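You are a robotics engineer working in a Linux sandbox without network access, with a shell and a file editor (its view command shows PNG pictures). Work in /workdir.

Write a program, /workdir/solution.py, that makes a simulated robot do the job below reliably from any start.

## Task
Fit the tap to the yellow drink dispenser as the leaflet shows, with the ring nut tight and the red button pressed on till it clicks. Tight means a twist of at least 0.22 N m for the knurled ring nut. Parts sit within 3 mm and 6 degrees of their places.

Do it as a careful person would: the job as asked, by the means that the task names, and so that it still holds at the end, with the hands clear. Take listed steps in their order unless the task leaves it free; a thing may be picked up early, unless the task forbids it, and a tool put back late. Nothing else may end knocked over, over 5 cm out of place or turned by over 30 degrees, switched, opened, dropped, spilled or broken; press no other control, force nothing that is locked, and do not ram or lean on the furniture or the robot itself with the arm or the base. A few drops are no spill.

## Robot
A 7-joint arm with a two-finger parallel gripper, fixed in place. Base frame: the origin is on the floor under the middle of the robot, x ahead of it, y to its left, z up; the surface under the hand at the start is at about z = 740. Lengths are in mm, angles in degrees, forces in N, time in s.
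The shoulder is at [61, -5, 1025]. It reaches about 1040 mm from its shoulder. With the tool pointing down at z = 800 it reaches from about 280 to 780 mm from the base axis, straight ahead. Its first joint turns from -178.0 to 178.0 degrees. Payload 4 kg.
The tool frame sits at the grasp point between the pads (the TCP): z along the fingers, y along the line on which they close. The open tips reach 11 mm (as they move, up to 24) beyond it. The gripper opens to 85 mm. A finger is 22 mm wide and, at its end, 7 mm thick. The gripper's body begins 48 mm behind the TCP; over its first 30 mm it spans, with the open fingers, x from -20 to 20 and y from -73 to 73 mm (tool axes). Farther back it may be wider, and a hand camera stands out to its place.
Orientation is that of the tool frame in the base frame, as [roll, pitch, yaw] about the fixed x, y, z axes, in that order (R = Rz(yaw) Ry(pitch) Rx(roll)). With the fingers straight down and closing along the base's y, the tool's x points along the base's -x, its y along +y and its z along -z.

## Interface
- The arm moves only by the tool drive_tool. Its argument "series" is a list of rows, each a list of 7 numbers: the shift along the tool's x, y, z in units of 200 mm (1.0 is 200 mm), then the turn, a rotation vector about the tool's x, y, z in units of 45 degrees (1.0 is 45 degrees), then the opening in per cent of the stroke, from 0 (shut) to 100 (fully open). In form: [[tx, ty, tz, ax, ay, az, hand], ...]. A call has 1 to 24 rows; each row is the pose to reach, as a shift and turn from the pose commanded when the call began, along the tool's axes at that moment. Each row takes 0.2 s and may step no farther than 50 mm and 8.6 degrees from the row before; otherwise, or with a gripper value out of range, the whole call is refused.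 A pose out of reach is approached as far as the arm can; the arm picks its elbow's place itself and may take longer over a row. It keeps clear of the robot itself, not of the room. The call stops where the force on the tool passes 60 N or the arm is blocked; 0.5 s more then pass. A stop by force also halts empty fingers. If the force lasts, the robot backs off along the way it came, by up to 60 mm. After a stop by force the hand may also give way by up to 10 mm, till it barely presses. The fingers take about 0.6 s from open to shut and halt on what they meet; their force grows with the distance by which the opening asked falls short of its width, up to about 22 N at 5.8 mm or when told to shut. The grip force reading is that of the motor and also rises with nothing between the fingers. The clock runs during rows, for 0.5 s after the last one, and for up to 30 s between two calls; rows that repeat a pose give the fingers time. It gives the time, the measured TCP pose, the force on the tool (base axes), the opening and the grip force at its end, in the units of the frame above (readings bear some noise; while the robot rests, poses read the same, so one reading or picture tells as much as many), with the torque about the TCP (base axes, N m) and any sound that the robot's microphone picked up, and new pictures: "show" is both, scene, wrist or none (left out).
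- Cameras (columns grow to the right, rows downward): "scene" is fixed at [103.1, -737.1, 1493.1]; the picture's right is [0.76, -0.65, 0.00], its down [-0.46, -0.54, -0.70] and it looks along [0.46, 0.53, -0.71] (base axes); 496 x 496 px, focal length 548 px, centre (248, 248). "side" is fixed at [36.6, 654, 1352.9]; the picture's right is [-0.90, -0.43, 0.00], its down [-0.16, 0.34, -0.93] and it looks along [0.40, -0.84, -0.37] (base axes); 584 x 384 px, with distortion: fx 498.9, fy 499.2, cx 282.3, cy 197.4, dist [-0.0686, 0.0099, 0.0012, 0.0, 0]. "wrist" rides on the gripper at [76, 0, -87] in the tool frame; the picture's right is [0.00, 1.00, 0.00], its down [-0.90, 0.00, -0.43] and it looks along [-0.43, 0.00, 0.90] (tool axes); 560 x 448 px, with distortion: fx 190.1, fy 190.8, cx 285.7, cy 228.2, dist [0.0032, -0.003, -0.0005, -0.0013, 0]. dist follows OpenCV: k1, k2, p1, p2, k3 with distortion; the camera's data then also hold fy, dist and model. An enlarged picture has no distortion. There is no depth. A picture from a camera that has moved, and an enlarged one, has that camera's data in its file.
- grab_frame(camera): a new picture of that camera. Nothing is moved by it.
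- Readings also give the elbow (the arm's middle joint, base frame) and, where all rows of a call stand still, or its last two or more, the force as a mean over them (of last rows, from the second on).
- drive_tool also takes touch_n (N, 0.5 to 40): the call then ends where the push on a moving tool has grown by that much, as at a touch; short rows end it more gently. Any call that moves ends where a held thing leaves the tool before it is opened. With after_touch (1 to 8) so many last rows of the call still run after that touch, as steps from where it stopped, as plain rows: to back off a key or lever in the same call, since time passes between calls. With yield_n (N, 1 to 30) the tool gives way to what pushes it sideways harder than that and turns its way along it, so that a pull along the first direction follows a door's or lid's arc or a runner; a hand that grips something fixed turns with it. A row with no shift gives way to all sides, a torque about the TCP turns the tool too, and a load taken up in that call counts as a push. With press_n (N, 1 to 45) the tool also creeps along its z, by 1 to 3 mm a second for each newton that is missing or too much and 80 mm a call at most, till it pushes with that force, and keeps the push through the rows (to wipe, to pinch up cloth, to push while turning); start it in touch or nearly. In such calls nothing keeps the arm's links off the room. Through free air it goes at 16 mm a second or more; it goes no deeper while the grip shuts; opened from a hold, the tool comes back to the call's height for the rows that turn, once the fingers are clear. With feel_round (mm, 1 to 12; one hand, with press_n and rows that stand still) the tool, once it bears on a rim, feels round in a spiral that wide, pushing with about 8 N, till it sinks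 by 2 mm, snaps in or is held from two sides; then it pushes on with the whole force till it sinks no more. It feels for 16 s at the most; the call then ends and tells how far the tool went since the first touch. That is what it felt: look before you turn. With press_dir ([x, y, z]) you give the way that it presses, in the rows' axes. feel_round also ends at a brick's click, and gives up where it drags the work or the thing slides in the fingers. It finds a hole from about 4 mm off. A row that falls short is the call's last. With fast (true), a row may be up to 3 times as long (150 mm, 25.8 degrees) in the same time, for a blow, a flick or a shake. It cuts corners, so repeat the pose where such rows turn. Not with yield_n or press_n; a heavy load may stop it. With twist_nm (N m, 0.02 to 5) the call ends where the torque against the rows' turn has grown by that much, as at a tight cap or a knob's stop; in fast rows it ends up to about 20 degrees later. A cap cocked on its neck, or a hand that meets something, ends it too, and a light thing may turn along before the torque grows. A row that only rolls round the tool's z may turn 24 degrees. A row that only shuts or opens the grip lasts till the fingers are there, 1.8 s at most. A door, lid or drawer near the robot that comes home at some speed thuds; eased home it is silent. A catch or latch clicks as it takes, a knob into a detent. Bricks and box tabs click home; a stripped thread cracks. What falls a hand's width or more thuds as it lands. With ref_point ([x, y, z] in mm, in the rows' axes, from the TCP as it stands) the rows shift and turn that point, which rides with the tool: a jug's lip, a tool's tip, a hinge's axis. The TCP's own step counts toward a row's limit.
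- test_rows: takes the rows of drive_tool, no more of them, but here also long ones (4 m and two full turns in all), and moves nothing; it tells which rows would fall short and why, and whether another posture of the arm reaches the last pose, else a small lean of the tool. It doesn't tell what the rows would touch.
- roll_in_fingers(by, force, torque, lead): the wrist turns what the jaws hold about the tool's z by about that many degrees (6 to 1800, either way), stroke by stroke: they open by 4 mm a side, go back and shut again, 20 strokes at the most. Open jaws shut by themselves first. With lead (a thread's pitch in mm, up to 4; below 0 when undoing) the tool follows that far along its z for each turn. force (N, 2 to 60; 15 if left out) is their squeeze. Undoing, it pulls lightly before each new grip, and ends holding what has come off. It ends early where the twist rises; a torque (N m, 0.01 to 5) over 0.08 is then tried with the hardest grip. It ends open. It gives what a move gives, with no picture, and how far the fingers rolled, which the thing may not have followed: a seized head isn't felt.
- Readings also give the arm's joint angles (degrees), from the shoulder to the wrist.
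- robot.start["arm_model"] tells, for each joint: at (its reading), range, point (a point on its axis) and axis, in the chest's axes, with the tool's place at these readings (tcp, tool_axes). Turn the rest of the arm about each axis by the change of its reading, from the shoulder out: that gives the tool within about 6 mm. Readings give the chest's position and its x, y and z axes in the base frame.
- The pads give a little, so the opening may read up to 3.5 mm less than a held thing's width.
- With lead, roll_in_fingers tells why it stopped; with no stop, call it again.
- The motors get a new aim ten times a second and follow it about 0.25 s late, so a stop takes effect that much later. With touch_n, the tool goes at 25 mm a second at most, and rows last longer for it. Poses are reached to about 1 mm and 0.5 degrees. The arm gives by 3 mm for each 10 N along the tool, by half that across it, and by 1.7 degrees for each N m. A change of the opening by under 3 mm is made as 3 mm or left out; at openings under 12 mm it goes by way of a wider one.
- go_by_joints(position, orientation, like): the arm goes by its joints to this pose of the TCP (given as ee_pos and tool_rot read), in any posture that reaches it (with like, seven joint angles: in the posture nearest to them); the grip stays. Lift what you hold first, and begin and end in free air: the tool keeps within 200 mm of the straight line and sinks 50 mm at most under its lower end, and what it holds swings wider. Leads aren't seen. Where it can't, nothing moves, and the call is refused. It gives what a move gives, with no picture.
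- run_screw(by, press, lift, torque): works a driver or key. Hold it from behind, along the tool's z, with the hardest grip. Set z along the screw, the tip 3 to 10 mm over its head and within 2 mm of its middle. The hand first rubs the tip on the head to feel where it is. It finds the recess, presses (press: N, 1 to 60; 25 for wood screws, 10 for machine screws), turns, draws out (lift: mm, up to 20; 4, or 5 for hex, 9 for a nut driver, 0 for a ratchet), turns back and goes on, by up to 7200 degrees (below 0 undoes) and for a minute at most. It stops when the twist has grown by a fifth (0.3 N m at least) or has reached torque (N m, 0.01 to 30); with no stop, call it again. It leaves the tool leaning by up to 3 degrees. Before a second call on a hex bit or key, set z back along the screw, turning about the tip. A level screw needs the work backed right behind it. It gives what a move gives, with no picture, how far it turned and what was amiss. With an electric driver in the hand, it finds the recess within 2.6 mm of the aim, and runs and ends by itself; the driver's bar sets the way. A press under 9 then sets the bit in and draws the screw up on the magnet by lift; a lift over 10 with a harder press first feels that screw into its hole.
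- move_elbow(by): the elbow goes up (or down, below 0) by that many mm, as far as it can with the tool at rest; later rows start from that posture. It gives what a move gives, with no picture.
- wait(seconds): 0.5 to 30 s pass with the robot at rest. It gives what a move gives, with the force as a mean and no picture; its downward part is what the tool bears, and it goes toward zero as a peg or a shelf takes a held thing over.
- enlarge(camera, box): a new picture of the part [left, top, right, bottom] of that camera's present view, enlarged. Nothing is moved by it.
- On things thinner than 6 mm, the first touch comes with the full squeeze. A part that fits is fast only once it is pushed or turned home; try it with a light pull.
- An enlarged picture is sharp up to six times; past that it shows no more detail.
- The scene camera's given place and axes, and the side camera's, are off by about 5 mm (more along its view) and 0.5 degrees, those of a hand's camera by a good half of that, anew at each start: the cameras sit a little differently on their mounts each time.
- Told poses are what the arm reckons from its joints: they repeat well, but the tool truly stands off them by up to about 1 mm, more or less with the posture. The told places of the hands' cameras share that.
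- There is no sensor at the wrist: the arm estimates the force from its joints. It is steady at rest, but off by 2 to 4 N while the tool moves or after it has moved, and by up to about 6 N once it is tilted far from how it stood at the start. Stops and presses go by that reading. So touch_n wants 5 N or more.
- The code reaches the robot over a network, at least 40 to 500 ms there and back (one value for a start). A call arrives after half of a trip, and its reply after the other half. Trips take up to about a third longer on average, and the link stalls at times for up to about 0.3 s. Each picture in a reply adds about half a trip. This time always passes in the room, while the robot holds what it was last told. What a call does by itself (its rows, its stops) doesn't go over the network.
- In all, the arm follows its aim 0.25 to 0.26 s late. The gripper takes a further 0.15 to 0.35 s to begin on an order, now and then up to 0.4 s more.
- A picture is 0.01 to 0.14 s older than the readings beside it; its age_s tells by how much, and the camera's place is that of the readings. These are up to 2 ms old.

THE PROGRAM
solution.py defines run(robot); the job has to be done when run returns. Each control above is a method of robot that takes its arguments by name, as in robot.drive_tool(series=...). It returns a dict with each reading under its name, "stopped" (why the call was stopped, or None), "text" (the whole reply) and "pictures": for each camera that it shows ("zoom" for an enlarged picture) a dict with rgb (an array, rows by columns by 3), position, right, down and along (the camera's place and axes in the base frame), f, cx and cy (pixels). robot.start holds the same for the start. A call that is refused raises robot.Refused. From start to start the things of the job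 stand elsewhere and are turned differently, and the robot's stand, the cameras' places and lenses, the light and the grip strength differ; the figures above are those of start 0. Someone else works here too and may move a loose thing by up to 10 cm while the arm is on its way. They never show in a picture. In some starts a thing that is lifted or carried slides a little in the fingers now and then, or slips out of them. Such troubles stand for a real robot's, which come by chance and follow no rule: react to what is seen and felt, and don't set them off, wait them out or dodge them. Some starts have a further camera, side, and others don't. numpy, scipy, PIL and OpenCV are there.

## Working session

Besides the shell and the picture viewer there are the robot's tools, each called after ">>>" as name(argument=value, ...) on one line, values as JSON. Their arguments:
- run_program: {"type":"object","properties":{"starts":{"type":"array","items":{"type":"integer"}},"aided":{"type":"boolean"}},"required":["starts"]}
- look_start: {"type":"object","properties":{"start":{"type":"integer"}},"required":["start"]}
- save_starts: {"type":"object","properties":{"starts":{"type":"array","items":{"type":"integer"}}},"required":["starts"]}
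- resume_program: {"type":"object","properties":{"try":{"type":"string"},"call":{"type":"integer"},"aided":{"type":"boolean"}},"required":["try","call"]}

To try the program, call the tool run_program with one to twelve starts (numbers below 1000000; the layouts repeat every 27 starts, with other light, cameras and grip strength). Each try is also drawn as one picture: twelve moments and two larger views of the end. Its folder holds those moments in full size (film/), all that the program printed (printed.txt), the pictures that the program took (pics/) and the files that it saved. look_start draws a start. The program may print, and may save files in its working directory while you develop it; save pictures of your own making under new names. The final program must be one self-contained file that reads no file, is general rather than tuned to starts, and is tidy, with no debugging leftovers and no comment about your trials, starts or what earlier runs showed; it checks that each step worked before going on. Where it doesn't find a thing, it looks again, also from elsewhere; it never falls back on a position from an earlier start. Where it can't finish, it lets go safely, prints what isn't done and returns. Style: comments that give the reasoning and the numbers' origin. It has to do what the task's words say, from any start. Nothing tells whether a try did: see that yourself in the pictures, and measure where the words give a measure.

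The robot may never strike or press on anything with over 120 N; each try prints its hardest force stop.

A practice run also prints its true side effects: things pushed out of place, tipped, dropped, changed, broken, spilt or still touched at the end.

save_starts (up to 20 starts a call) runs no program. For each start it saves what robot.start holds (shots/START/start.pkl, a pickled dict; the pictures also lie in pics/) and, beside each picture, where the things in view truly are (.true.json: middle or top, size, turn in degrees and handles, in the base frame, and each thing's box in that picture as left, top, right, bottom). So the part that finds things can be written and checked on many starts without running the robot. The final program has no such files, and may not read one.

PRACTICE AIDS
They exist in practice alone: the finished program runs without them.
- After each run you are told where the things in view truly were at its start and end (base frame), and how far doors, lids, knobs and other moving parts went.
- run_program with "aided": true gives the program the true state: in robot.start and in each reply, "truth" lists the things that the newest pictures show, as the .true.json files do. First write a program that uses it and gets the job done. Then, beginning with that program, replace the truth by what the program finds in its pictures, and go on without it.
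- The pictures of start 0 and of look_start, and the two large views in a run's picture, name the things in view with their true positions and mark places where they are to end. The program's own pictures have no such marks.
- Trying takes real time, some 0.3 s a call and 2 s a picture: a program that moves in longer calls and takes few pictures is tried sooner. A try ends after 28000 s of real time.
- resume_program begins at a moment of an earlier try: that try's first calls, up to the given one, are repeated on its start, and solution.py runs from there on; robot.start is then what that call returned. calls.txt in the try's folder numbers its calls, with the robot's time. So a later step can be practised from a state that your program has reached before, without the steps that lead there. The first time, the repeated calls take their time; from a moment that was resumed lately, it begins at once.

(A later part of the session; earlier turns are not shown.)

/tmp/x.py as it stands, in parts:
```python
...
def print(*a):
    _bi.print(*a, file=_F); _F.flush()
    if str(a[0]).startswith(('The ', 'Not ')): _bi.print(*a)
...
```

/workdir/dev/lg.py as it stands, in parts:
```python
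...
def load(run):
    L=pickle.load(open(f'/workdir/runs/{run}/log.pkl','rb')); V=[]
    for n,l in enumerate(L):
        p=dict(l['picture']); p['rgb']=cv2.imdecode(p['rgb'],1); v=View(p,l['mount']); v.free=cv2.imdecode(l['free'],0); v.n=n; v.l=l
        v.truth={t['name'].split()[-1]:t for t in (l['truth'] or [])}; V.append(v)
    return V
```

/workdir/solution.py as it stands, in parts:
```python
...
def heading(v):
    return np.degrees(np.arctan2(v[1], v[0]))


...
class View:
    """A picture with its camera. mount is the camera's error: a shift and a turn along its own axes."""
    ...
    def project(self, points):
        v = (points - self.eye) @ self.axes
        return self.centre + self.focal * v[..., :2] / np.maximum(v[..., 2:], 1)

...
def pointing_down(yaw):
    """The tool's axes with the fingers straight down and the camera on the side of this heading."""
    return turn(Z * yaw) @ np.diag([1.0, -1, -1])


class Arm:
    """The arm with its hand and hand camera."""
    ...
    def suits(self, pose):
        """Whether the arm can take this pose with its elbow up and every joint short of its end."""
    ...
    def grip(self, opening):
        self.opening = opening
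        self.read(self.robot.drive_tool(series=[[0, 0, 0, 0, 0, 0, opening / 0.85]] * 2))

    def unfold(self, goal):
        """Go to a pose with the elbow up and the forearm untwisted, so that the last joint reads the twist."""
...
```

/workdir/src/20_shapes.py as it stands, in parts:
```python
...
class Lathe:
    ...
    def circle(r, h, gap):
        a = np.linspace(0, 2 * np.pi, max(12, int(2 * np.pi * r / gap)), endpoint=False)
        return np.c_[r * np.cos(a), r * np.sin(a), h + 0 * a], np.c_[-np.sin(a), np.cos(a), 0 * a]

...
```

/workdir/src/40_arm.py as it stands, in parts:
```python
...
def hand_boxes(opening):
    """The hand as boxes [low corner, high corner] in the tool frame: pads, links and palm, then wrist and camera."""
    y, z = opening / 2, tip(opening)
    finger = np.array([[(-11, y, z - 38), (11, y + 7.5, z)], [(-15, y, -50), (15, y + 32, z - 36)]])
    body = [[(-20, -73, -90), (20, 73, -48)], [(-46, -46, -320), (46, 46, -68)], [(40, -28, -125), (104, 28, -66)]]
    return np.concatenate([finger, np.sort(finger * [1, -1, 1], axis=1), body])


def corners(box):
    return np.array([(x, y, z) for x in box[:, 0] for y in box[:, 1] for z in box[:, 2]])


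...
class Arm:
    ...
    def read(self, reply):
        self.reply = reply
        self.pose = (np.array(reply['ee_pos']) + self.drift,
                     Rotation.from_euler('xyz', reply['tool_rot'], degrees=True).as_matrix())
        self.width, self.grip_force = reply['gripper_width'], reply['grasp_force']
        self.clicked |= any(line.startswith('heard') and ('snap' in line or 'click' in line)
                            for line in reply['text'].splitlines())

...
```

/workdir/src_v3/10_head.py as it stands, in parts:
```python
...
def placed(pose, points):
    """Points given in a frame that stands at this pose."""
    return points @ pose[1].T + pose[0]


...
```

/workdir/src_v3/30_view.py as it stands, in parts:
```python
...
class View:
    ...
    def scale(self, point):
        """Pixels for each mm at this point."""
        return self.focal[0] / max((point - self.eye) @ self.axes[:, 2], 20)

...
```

```bash
cd /workdir; n=$(grep -n "DROP" runs/041_start147/trace.txt | head -1 | cut -d: -f1); sed -n "$n,\$p" runs/041_start147/trace.txt | grep -v "^      #" | cut -c1-200 | head -170
```

```text
  DROP WALL([87, -9, -196] t180)
  < place False
  > on_stub seal #59
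  > measure_stub  #64
    fit 21 stub 0.73 [ 326.6  -387.33  940.4 ] tilt 0.0 yaw 121.5
  < measure_stub True [ 326.6  -387.33  940.4 ] 121.5 
    fit 20 seal 0.22 [ 329.26 -381.89  865.36] tilt 0.0 yaw 121.5
    fit 20 seal 0.29 [ 331.61 -387.33  879.65] tilt 0.0 yaw 121.5
    fit 20 seal 0.18 [ 324.9  -386.56  898.04] tilt 0.0 yaw 121.5
    fit 20 seal 0.28 [ 326.98 -386.06  910.14] tilt 0.0 yaw 121.5
    fit 20 seal 0.27 [ 326.97 -386.07  910.12] tilt 0.0 yaw 121.5
    fit 20 seal 0.28 [ 327.   -386.09  910.13] tilt 0.0 yaw 121.5
    fit 20 seal 0.28 [ 327.   -386.1   910.14] tilt 0.0 yaw 121.5
    fit 20 seal 0.32 [ 327.53 -385.71  913.35] tilt 0.0 yaw 121.5
    fit 20 seal 0.34 [ 327.24 -385.74  915.81] tilt 0.0 yaw 121.5
    fit 20 seal 0.34 [ 327.24 -385.74  915.9 ] tilt 0.0 yaw 121.5
    fit 20 seal 0.31 [ 327.45 -385.66  913.52] tilt 0.0 yaw 121.5
    fit 20 seal 0.33 [ 327.24 -385.74  915.91] tilt 0.0 yaw 121.5
    fit 20 seal 0.19 [ 329.49 -388.08  943.12] tilt 0.0 yaw 121.5
    fit 20 seal 0.19 [ 325.65 -388.33  940.34] tilt 0.0 yaw 121.5
  > measure_stub  #69
    fit 23 stub 0.88 [ 326.66 -387.55  940.4 ] tilt 0.0 yaw 121.5
  < measure_stub True [ 326.66 -387.55  940.4 ] 121.5 
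    fit 22 seal 0.31 [ 331.51 -387.82  883.53] tilt 0.0 yaw 121.5
    fit 22 seal 0.44 [ 327.67 -388.13  909.84] tilt 0.0 yaw 121.5
    fit 22 seal 0.43 [ 327.67 -388.13  909.85] tilt 0.0 yaw 121.5
    fit 22 seal 0.42 [ 327.66 -388.14  909.83] tilt 0.0 yaw 121.5
    fit 22 seal 0.40 [ 327.68 -388.16  909.74] tilt 0.0 yaw 121.5
    fit 22 seal 0.40 [ 327.66 -388.16  909.74] tilt 0.0 yaw 121.5
    fit 22 seal 0.40 [ 327.68 -388.15  909.71] tilt 0.0 yaw 121.5
    fit 22 seal 0.42 [ 328.11 -388.43  912.4 ] tilt 0.0 yaw 121.5
    fit 22 seal 0.42 [ 327.68 -388.14  910.02] tilt 0.0 yaw 121.5
    fit 22 seal 0.20 [ 325.97 -389.47  929.35] tilt 0.0 yaw 121.5
    fit 22 seal 0.20 [ 326.57 -387.01  926.38] tilt 0.0 yaw 121.5
    fit 22 seal 0.21 [ 326.58 -387.01  926.37] tilt 0.0 yaw 121.5
    fit 22 seal 0.15 [ 326.48 -386.54  941.62] tilt 0.0 yaw 121.5
    fit 22 seal 0.15 [ 326.47 -386.54  941.58] tilt 0.0 yaw 121.5
  < on_stub None
  > pick seal #69
  > search seal  #69
    spot [25] seal 0.27@90[ 216 -253  902] 0.26@20[ 214 -437  894] 0.23@40[ 222 -442  898]
    spot [26] seal 0.15@90[ 191 -359  766]
    spot [27] seal 0.88@0[ 289 -307  744] 0.78@20[ 291 -306  750] 0.69@40[ 290 -306  754]
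  > confirm seal  #78
  < confirm False
    spot [27] seal 0.23@40[ 274 -198  762]
    spot [31] seal 0.28@40[355 -83 762]
    spot [32] seal 0.16@90[ 236 -293  758]
    spot [36] seal 0.65@40[ 162 -617  762] 0.64@0[ 159 -620  752] 0.63@20[ 159 -620  750]
  > confirm seal  #98
    spot [37, 38, 39] seal 0.56@20[ 162 -617  758] 0.55@0[ 160 -619  752] 0.53@23[ 161 -618  760]
  < confirm True [ 160.5  -618.11  754.04] axis [0.29 0.18 0.94]
  < search True [ 160.5  -618.11  754.04] axis [0.29 0.18 0.94]
  > choose_grasp seal #104
  < choose_grasp [ 167.21 -613.93  778.27] polar [112.02  -9.27  -3.75] pitch 10
  > hover seal #104
  < hover True
    spot [40] spout 0.87@0[ 214 -659  758]
    spot [40] ring nut 0.60@0[ 147 -731  747]
    spot [40] valve stem 0.55@0[ 228 -701  760]
    fit 41 seal 0.04 [ 149.37 -621.52  754.04] tilt 20.0 yaw 37.0
    fit 41 seal 0.05 [ 141.77 -624.04  746.04] tilt 20.0 yaw 36.5
    fit 41 seal 0.04 [ 148.82 -621.16  754.04] tilt 20.0 yaw 38.9
    fit 41 seal 0.05 [ 141.8  -623.71  746.04] tilt 20.0 yaw 28.4
  < pick False
  > pick seal #109
  > search seal  #109
    spot [42] seal 0.62@0[ 216 -662  744] 0.58@20[ 214 -662  750] 0.56@40[ 209 -663  762]
  > confirm seal  #112
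    spot [43, 44, 45] seal 0.68@12[ 215 -661  763] 0.53@0[ 215 -659  744] 0.52@20[ 214 -662  750]
  < confirm True [ 214.45 -662.    759.05] axis [0.05 0.2  0.98]
  < search True [ 214.45 -662.    759.05] axis [0.05 0.2  0.98]
  > choose_grasp seal #118
  < choose_grasp [ 215.35 -658.59  783.62] polar [151.84  -3.26  -6.1 ] pitch 5
  > hover seal #118
  < hover True
    spot [46] spout 0.82@0[ 215 -661  758]
    spot [46] button 0.90@0[ 284 -641  760]
    spot [46] valve stem 0.63@0[ 229 -700  760]
    fit 47 seal 0.34 [ 214.09 -664.51  759.05] tilt 11.9 yaw 92.7
    fit 47 seal 0.47 [ 212.32 -672.04  743.75] tilt 11.9 yaw 78.9
    fit 47 seal 0.44 [ 213.11 -667.24  751.75] tilt 11.9 yaw 69.6
    fit 47 seal 0.36 [ 215.05 -664.6   759.05] tilt 11.9 yaw 92.1
    fit 47 seal 0.47 [ 212.32 -672.04  743.75] tilt 11.9 yaw 78.9
    fit 47 seal 0.44 [ 213.13 -667.21  751.75] tilt 11.9 yaw 66.4
  < pick False
  > pick seal #124
  > search seal  #124
    spot [48] seal 0.59@40[ 212 -664  754]
  > confirm seal  #127
    spot [49, 50, 51] seal 0.70@11[ 215 -661  762] 0.54@0[ 215 -659  744] 0.51@20[ 214 -662  750]
  < confirm True [ 214.82 -661.81  757.64] axis [0.07 0.17 0.98]
  < search True [ 214.82 -661.81  757.64] axis [0.07 0.17 0.98]
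  > choose_grasp seal #133
  < choose_grasp [ 216.   -659.03  782.28] polar [-36.17  -3.39  -4.64] pitch 5
  > hover seal #133
  < hover True
    spot [52] spout 0.89@0[ 215 -661  758]
    spot [52] holder 0.41@0[ 229 -694  756]
    spot [52] valve stem 0.66@0[ 229 -693  768]
    fit 53 seal 0.47 [ 213.68 -660.18  757.63] tilt 10.7 yaw 4.7
    fit 53 seal 0.44 [ 215.75 -657.77  743.43] tilt 10.7 yaw 65.7
    fit 53 seal 0.51 [ 215.82 -656.46  751.43] tilt 10.7 yaw -75.6
    fit 53 seal 0.24 [ 213.57 -666.83  757.63] tilt 10.7 yaw 22.0
    fit 53 seal 0.31 [ 215.42 -659.24  743.43] tilt 10.7 yaw -83.2
    fit 53 seal 0.26 [ 212.38 -663.48  751.43] tilt 10.7 yaw -5.5
  < pick False
  > pick seal #138
  > search seal  #138
    spot [56] seal 0.23@90[  48 -498  758]
    spot [57] seal 0.25@90[ 198 -332  766]
    spot [59] seal 0.26@90[ 216 -256  902]
    spot [61] seal 0.23@90[-134 -648  766]
    spot [63] seal 0.34@90[-110 -571  758]
    spot [65] seal 0.24@40[343 -89 762] 0.22@90[ 338 -297  766]
    spot [67] seal 0.39@40[ 683 -473  762]
    spot [71] seal 0.53@40[ 212 -666  762]
  > confirm seal  #182
    spot [72, 73, 74] seal 0.58@20[ 214 -661  758] 0.57@23[ 213 -662  758] 0.52@0[ 215 -659  744]
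  < confirm True [ 212.26 -661.52  754.04] axis [0.33 0.09 0.94]
  < search True [ 212.26 -661.52  754.04] axis [0.33 0.09 0.94]
  > choose_grasp seal #188
  < choose_grasp [ 215.05 -655.67  780.  ] polar [-132.54  -12.67   -7.38] pitch 10
  > hover seal #188
  < hover True
    spot [75] spout 0.81@0[ 215 -661  758]
    spot [75] ring nut 0.76@0[ 147 -732  747]
    spot [75] holder 0.46@0[ 228 -693  756]
    spot [75] valve stem 0.60@0[ 229 -693  768]
    fit 76 seal 0.40 [ 218.73 -665.57  754.04] tilt 20.0 yaw 119.7
    fit 76 seal 0.30 [ 214.38 -665.64  746.04] tilt 20.0 yaw -1.2
    fit 76 seal 0.20 [ 213.74 -669.84  754.04] tilt 20.0 yaw 2.7
    fit 76 seal 0.22 [ 216.97 -673.04  746.04] tilt 20.0 yaw 15.8
  < pick False
  > pick seal #193
  > search seal  #193
    spot [77] seal 0.61@40[ 211 -665  762]
  > confirm seal  #195
    spot [78, 79, 80] seal 0.68@10[ 215 -661  762] 0.68@12[ 215 -661  763] 0.59@20[ 217 -661  758]
  < confirm True [ 214.65 -661.76  757.95] axis [0.09 0.15 0.98]
  < search True [ 214.65 -661.76  757.95] axis [0.09 0.15 0.98]
  > choose_grasp seal #201
  < choose_grasp [ 216.92 -659.57  782.57] polar [-14.6   -5.98  -2.53] pitch 5
  > hover seal #201
  < hover True
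    spot [81] spout 0.85@0[ 215 -661  758]
    spot [81] button 0.83@0[ 285 -641  760]
    spot [81] ring nut 0.82@0[ 147 -732  747]
    spot [81] holder 0.48@0[ 229 -694  756]
    spot [81] valve stem 0.64@0[ 229 -693  768]
    fit 82 seal 0.48 [ 213.97 -660.08  757.91] tilt 10.3 yaw 31.0
    fit 82 seal 0.48 [ 213.29 -652.49  743.31] tilt 10.3 yaw -59.3
    fit 82 seal 0.50 [ 213.78 -655.9   751.31] tilt 10.3 yaw -58.9
    fit 82 seal 0.21 [ 214.26 -667.11  757.91] tilt 10.3 yaw 45.5
    fit 82 seal 0.25 [ 213.94 -660.39  743.31] tilt 10.3 yaw 1.8
    fit 82 seal 0.24 [ 214.42 -664.69  751.31] tilt 10.3 yaw 28.3
  < pick False
  > pick seal #206
  > search seal  #206
    spot [83] seal 0.58@40[ 213 -664  754]
  > confirm seal  #208
    spot [84, 85, 86] seal 0.68@11[ 215 -661  762] 0.68@11[ 215 -661  762] 0.54@0[ 215 -659  744]
  < confirm True [ 214.46 -661.77  758.06] axis [0.08 0.18 0.98]
  < search True [ 214.46 -661.77  758.06] axis [0.08 0.18 0.98]
  > choose_grasp seal #214
  < choose_grasp [ 217.04 -658.78  783.43] polar [ 8.19 -7.35 -3.98] pitch 5
  > hover seal #214
  < hover True
    spot [87] spout 0.84@0[ 215 -661  758]
    spot [87] button 0.80@0[ 285 -641  760]
```

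View /workdir/runs/041_start147/film.png

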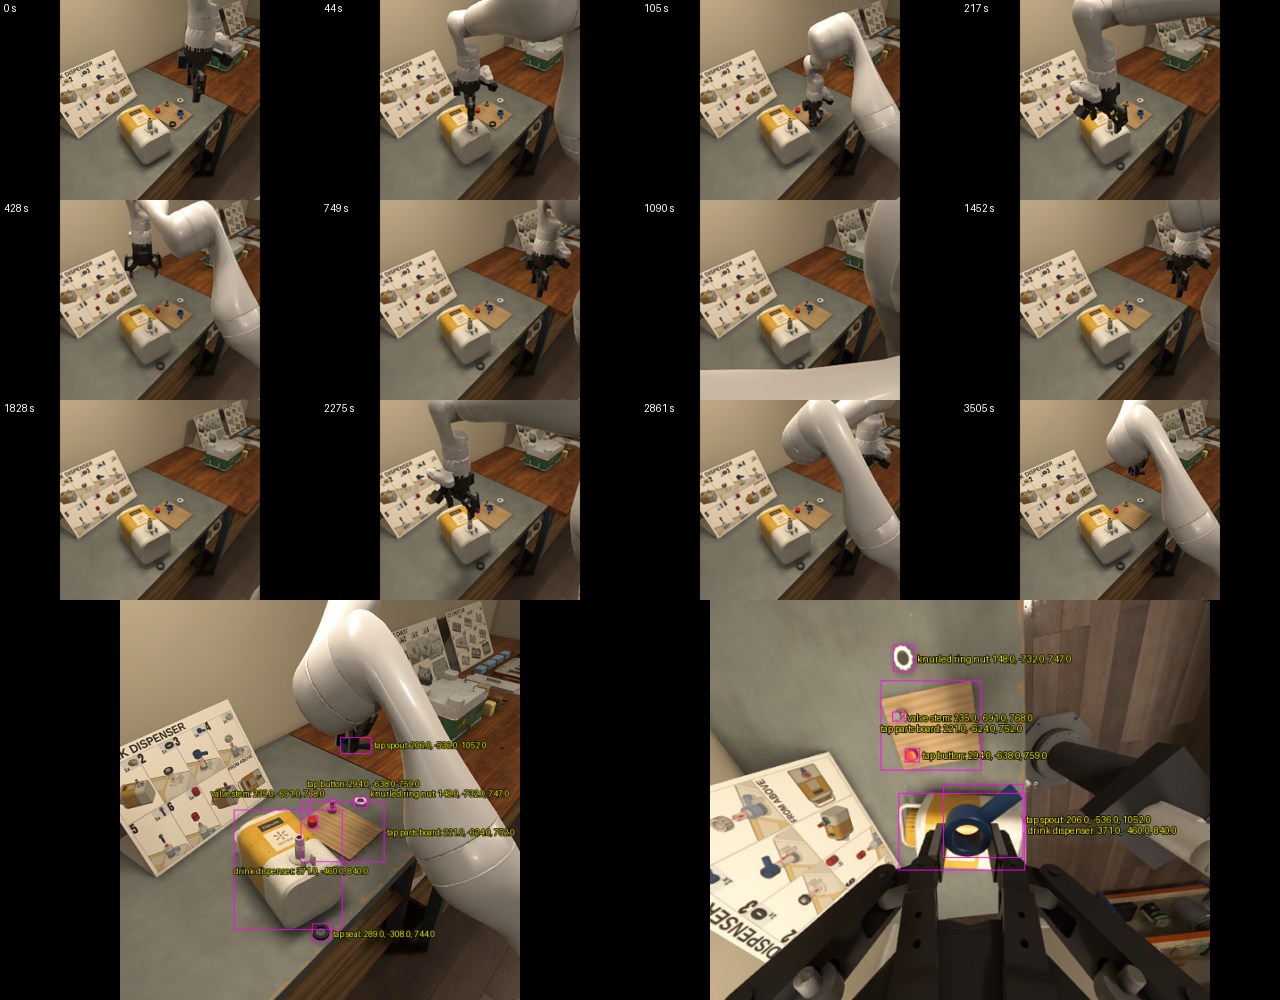

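```bash
cd /workdir; cat dev/lg.py; n=$(grep -n "DROP" runs/041_start135/trace.txt | sed -n 2p | cut -d: -f1); sed -n "$n,\$p" runs/041_start135/trace.txt | grep -v "^      #\|    fit" | cut -c1-160 | head -50
cat > dev/t30.py <<'EOF'
import pickle,sys,cv2,numpy as np
from PIL import Image
def sheet(items,name):
    ims=[]
    for run,k in items:
        L=pickle.load(open(f'runs/{run}/log.pkl','rb'))
        im=cv2.imdecode(L[k]['picture']['rgb'],1); fr=cv2.imdecode(L[k]['free'],0)
        e=cv2.Canny(fr*255,50,100)>0; im[e]=(255,0,255)
        im=cv2.resize(im,(420,336)); cv2.putText(im,f'{run[-3:]} {k}',(4,14),0,.5,(255,255,0),1); ims.append(im)
    ims+=[ims[0]*0]*(-len(ims)%4)
    Image.fromarray(np.vstack([np.hstack(ims[i:i+4]) for i in range(0,len(ims),4)])).save(name)
if __name__=='__main__':
    sheet([('041_start147',k) for k in (27,28,29,30,42,43,44,45)],'pics/w1.png')
EOF
python dev/t30.py
```

```text
import pickle,time,sys,glob
from PIL import Image
for f in sorted(glob.glob('/workdir/src/*.py')): exec(open(f).read())
exec(open('/workdir/dev/t1.py').read().split("if __name__")[0].split("linewidth=200)")[1])
np.set_printoptions(suppress=True,precision=2,linewidth=200)
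def load(run):
    L=pickle.load(open(f'/workdir/runs/{run}/log.pkl','rb')); V=[]
    for n,l in enumerate(L):
        p=dict(l['picture']); p['rgb']=cv2.imdecode(p['rgb'],1); v=View(p,l['mount']); v.free=cv2.imdecode(l['free'],0); v.n=n; v.l=l
        v.truth={t['name'].split()[-1]:t for t in (l['truth'] or [])}; V.append(v)
    return V
  DROP WALL([-37, -79, -186] t80)
  < place False
  > on_stub spout #164
  > measure_stub  #169
  < measure_stub True [ 594.82 -196.2   940.53] -47.3 
  > measure_stub  #174
  < measure_stub True [ 594.77 -195.98  940.53] -47.3 
  < on_stub None
  > pick spout #174
  > search spout  #174
    spot [60] spout 0.43@0[ 502 -215  759] 0.42@20[ 503 -216  755] 0.41@40[ 500 -220  773]
    spot [61] spout 0.45@0[ 501 -210  751] 0.42@90[ 493 -212  766] 0.37@20[ 496 -214  759]
    spot [63] spout 0.50@20[ 494 -215  755] 0.39@0[ 491 -219  751] 0.36@40[ 496 -245  767]
    spot [77] spout 0.43@90[ 528 -243  782] 0.30@40[ 502 -221  773]
    spot [78] spout 0.48@0[ 500 -211  751] 0.39@90[ 516 -233  785] 0.35@20[ 496 -215  755]
    spot [80] spout 0.44@20[ 495 -217  755] 0.43@0[ 493 -220  759] 0.35@40[ 493 -221  763]
  < search False
  < pick False
  > on_stub spout #255
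  > measure_stub  #261
  < measure_stub True [ 594.46 -196.19  940.53] -47.3 
  > measure_stub  #266
  < measure_stub True [ 594.84 -195.83  940.53] -47.3 
  < on_stub None
  > pick spout #266
  > search spout  #266
    spot [100] spout 0.45@0[ 501 -209  751] 0.42@90[ 493 -213  766] 0.35@20[ 495 -213  755]
    spot [103] spout 0.42@0[ 491 -219  751] 0.41@20[ 487 -221  765]
    spot [117] spout 0.46@0[ 500 -212  751] 0.36@20[ 498 -215  769] 0.32@90[ 499 -216  765]
    spot [120] spout 0.46@20[ 494 -217  755] 0.44@0[ 494 -219  759] 0.31@40[ 503 -252  773]
  < search False
Not finished: the spout is not to be seen. Still to be fitted: spout, ring nut, valve stem, button.
  > withdraw spout #357
  < withdraw None
```

View /workdir/pics/w1.png

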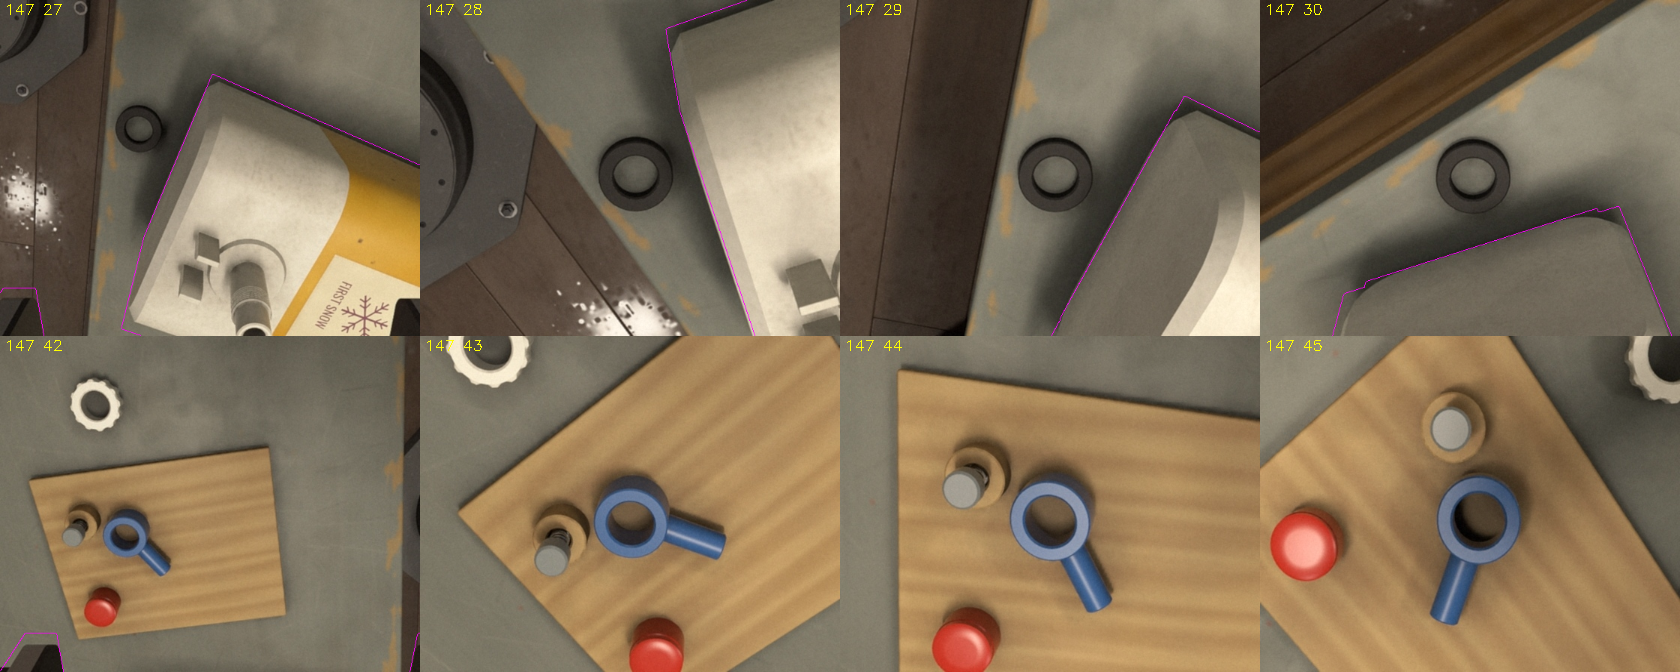

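```bash
cd /workdir; python - <<'EOF'
import sys; sys.path.insert(0,'dev')
from t30 import sheet
sheet([('041_start135',k) for k in (60,61,63,77,78,80,100,120)],'pics/w2.png')
import pickle
L=pickle.load(open('runs/041_start135/log.pkl','rb'))
print([t for t in L[61]['truth'] if 'spout' in t['name']], L[61]['bench'])
EOF
```

```text
[{'name': 'tap spout', 'centre': [511.0, -222.0, 754.0], 'size': [62.0, 34.0, 20.0], 'yaw': -44.0, 'tilt': 80, 'foot_top_z': [728.0, 780.0]}] ((array([ 594.768507  , -195.98241589,  940.53322593]), array([[ 0.67880075,  0.73432251,  0.        ],
       [-0.73432251,  0.67880075,  0.        ],
       [ 0.        ,  0.        ,  1.        ]])), np.float64(940.5332259321315), array([1.071662  , 1.        , 0.87108994], dtype=float32))
```

View /workdir/pics/w2.png

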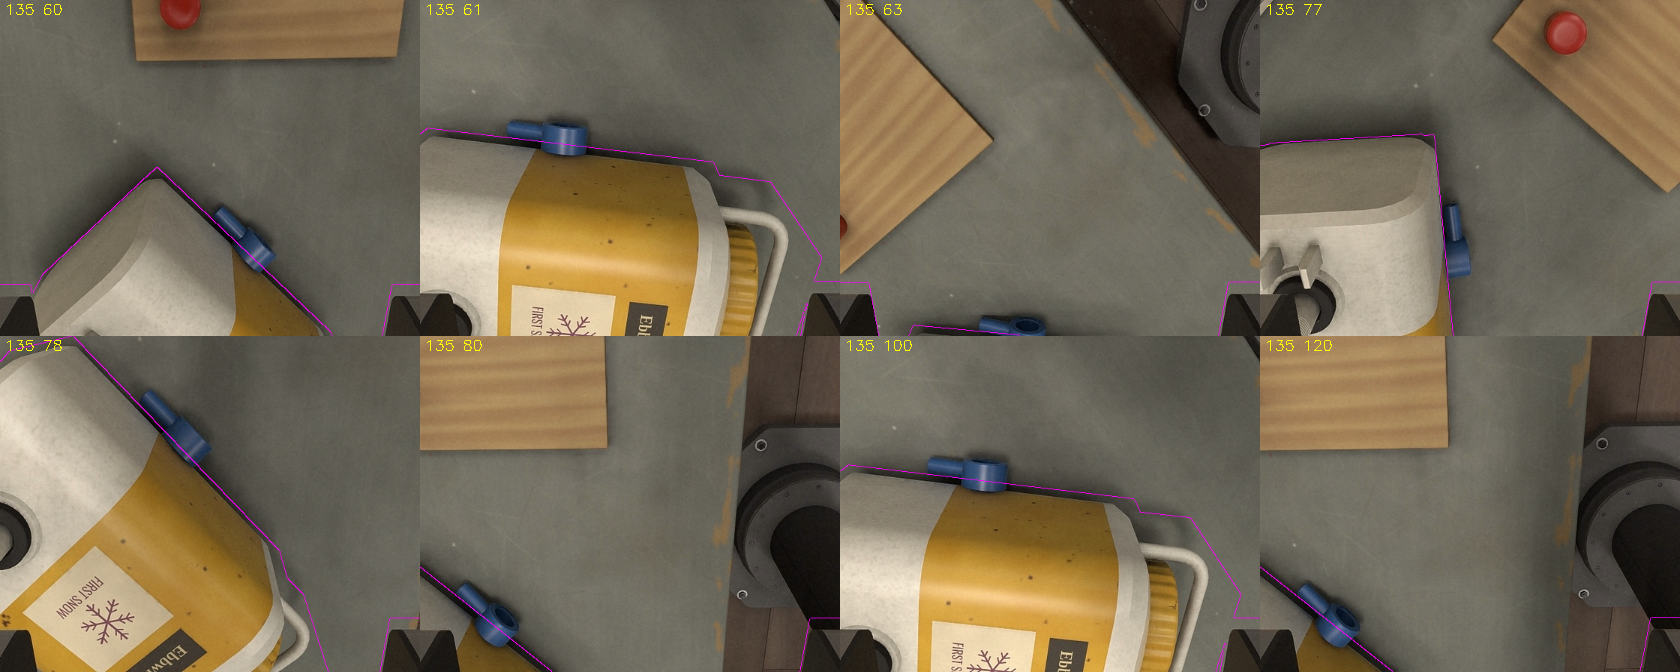

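```bash
cd /workdir; cat src/[1-4]*.py > solution.py; cat >> solution.py <<'EOF'
import pickle
def run(robot):
    arm = Arm(robot); out = []
    cam = View(robot.start['pictures']['scene'])
    place = cam.eye + cam.axes[:, 2] * 560; place[2] = 1060
    print(place)
    arm.opening = 0
    for extra in (90, 0):
        yaw = heading(place - cam.eye) + extra
        pose = place, pointing_down(yaw)
        if not arm.suits(pose): pose = place, pointing_down(yaw + 180)
        arm.unfold(pose); arm.grip(0)
        c = cam.project(place + Z * 80); h = 90
        p = robot.enlarge(camera='scene', box=[int(c[0] - h), int(max(c[1] - h, 0)), int(c[0] + h), int(max(c[1] - h, 0) + 2 * h)])['pictures']['zoom']
        out.append((dict(p), arm.pose))
    pickle.dump(out, open('hand.pkl', 'wb'))
EOF
```

```text
(no output)
```

>>> run_program(starts=[0], aided=true)

```text
start 0: the program ran to its end; ended at 22 s after 8 calls; force stops 0; side effects: none; picture: runs/042_start0/film.png
truly, at the start (base frame, mm): drink dispenser middle [531.0, -186.0, 840.0], turned -47.0 degrees; tap seal middle [434.0, -384.0, 752.0], turned 113.0 degrees; tap spout middle [493.0, -424.0, 758.0], turned -90.0 degrees; valve stem middle [438.0, -569.0, 760.0], turned -109.0 degrees; knurled ring nut middle [496.0, -561.0, 747.0], turned 153.0 degrees; tap button middle [555.0, -402.0, 759.0], turned -90.0 degrees
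truly, at the end (base frame, mm): drink dispenser middle [531.0, -186.0, 840.0], turned -47.0 degrees; tap seal middle [434.0, -384.0, 752.0], turned 113.0 degrees; tap spout middle [493.0, -424.0, 758.0], turned -90.0 degrees; valve stem middle [438.0, -569.0, 760.0], turned -109.0 degrees; knurled ring nut middle [496.0, -561.0, 747.0], turned 153.0 degrees; tap button middle [555.0, -402.0, 759.0], turned -90.0 degrees; tap parts board middle [495.0, -440.0, 752.0], turned -90.0 degrees
[ 359.316185   -438.06189543 1060.        ]
```

```bash
cd /workdir; cat > dev/t31.py <<'EOF'
exec(open('/workdir/dev/lg.py').read())
ims=[]
for p,pose in pickle.load(open('runs/042_start0/hand.pkl','rb')):
    v=View(p); k=1.7; im=cv2.resize(np.clip(v.rgb*1.6,0,255).astype(np.uint8),None,fx=k,fy=k,interpolation=cv2.INTER_CUBIC)
    a=np.linspace(0,2*np.pi,120)
    for r,z,c in ((38,-100,(0,255,0)),(38,-140,(0,255,0)),(46,-68,(255,0,0)),(46,-160,(255,255,0))):
        for u in v.project(placed(pose,np.c_[r*np.cos(a),r*np.sin(a),z+0*a]))*k: cv2.circle(im,tuple(u.astype(int)),1,c,-1)
    for b in hand_boxes(0)[[0,2,4]]:
        for u in v.project(placed(pose,corners(b)))*k: cv2.circle(im,tuple(u.astype(int)),2,(0,255,255),-1)
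    ims.append(im)
Image.fromarray(np.hstack(ims)).save('pics/hand.png')
EOF
python dev/t31.py
```

```text
(no output)
```

View /workdir/pics/hand.png

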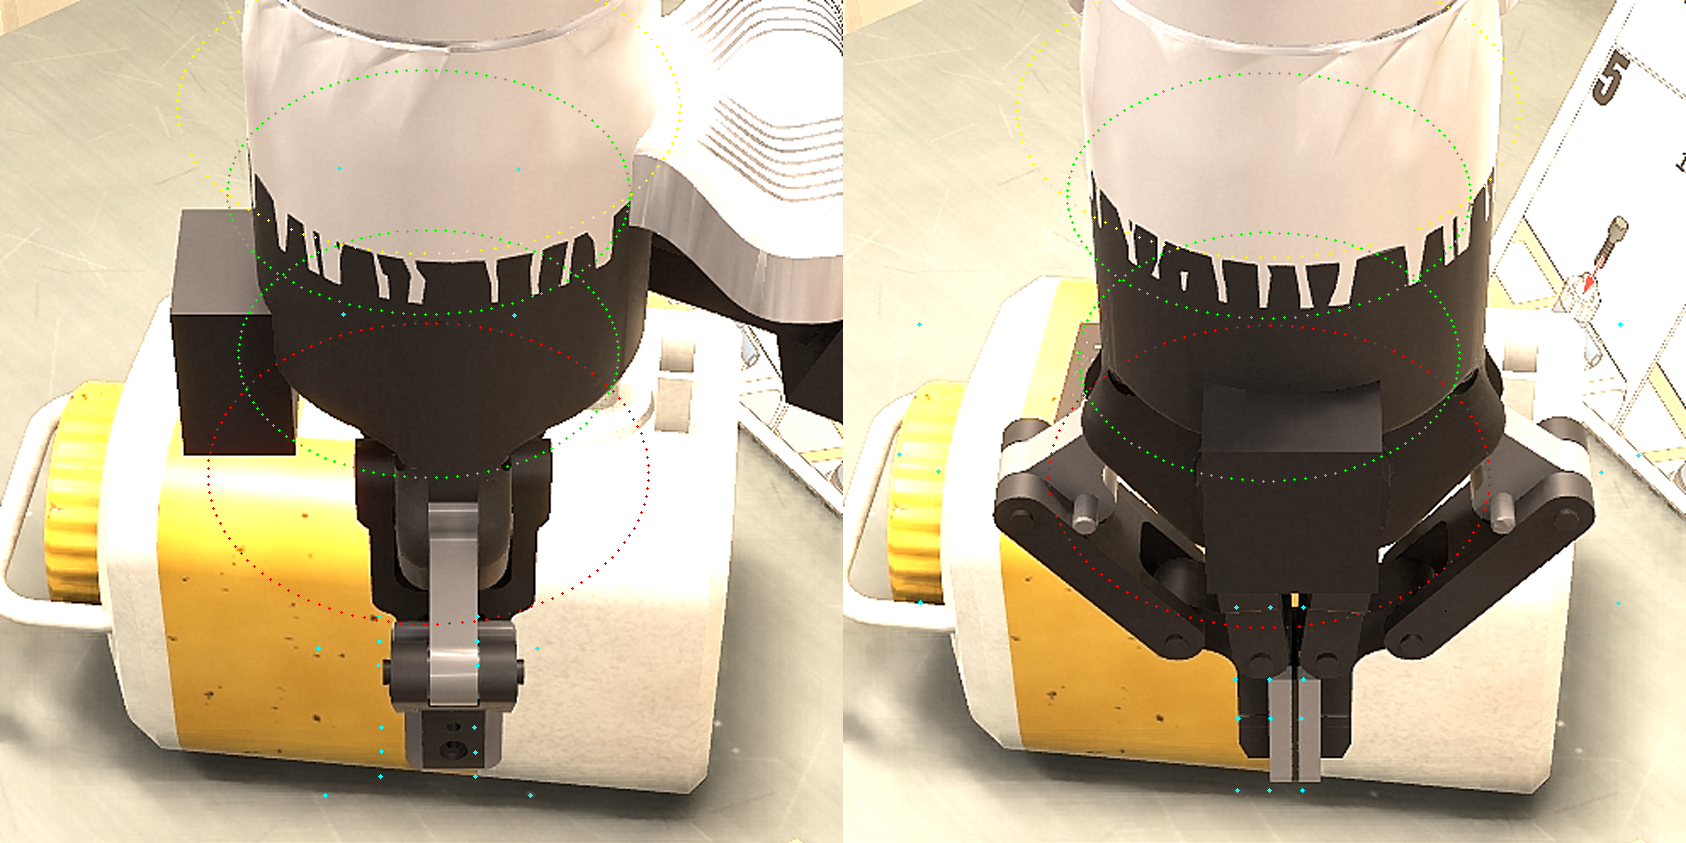

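```bash
cd /workdir; cat > dev/t32.py <<'EOF'
exec(open('/workdir/dev/lg.py').read())
for p,pose in pickle.load(open('runs/042_start0/hand.pkl','rb')):
    v=View(p); print(pose[0],pose[1][:,0],v.project(placed(pose,np.array([[0,0,-87.],[76,0,-87],[0,0,24]])))*1.7, v.size, v.scale(pose[0])*1.7)
EOF
python dev/t32.py; ls runs/042_start0/film
```

```text
[ 359.7 -438.3 1060.1] [ 0.76 -0.65  0.  ] [[428.55 396.39]
 [801.67 396.86]
 [428.27 752.22]] [496 496] 4.388503301181991
[ 359.2 -438.4 1059.8] [0.65 0.76 0.  ] [[426.25 399.29]
 [427.5  174.02]
 [427.1  754.22]] [496 496] 4.389020128511362
00_0s.png
01_0s.png
02_12s.png
03_12s.png
04_12s.png
05_12s.png
06_20s.png
07_20s.png
08_20s.png
09_20s.png
10_22s.png
11_22s.png
```

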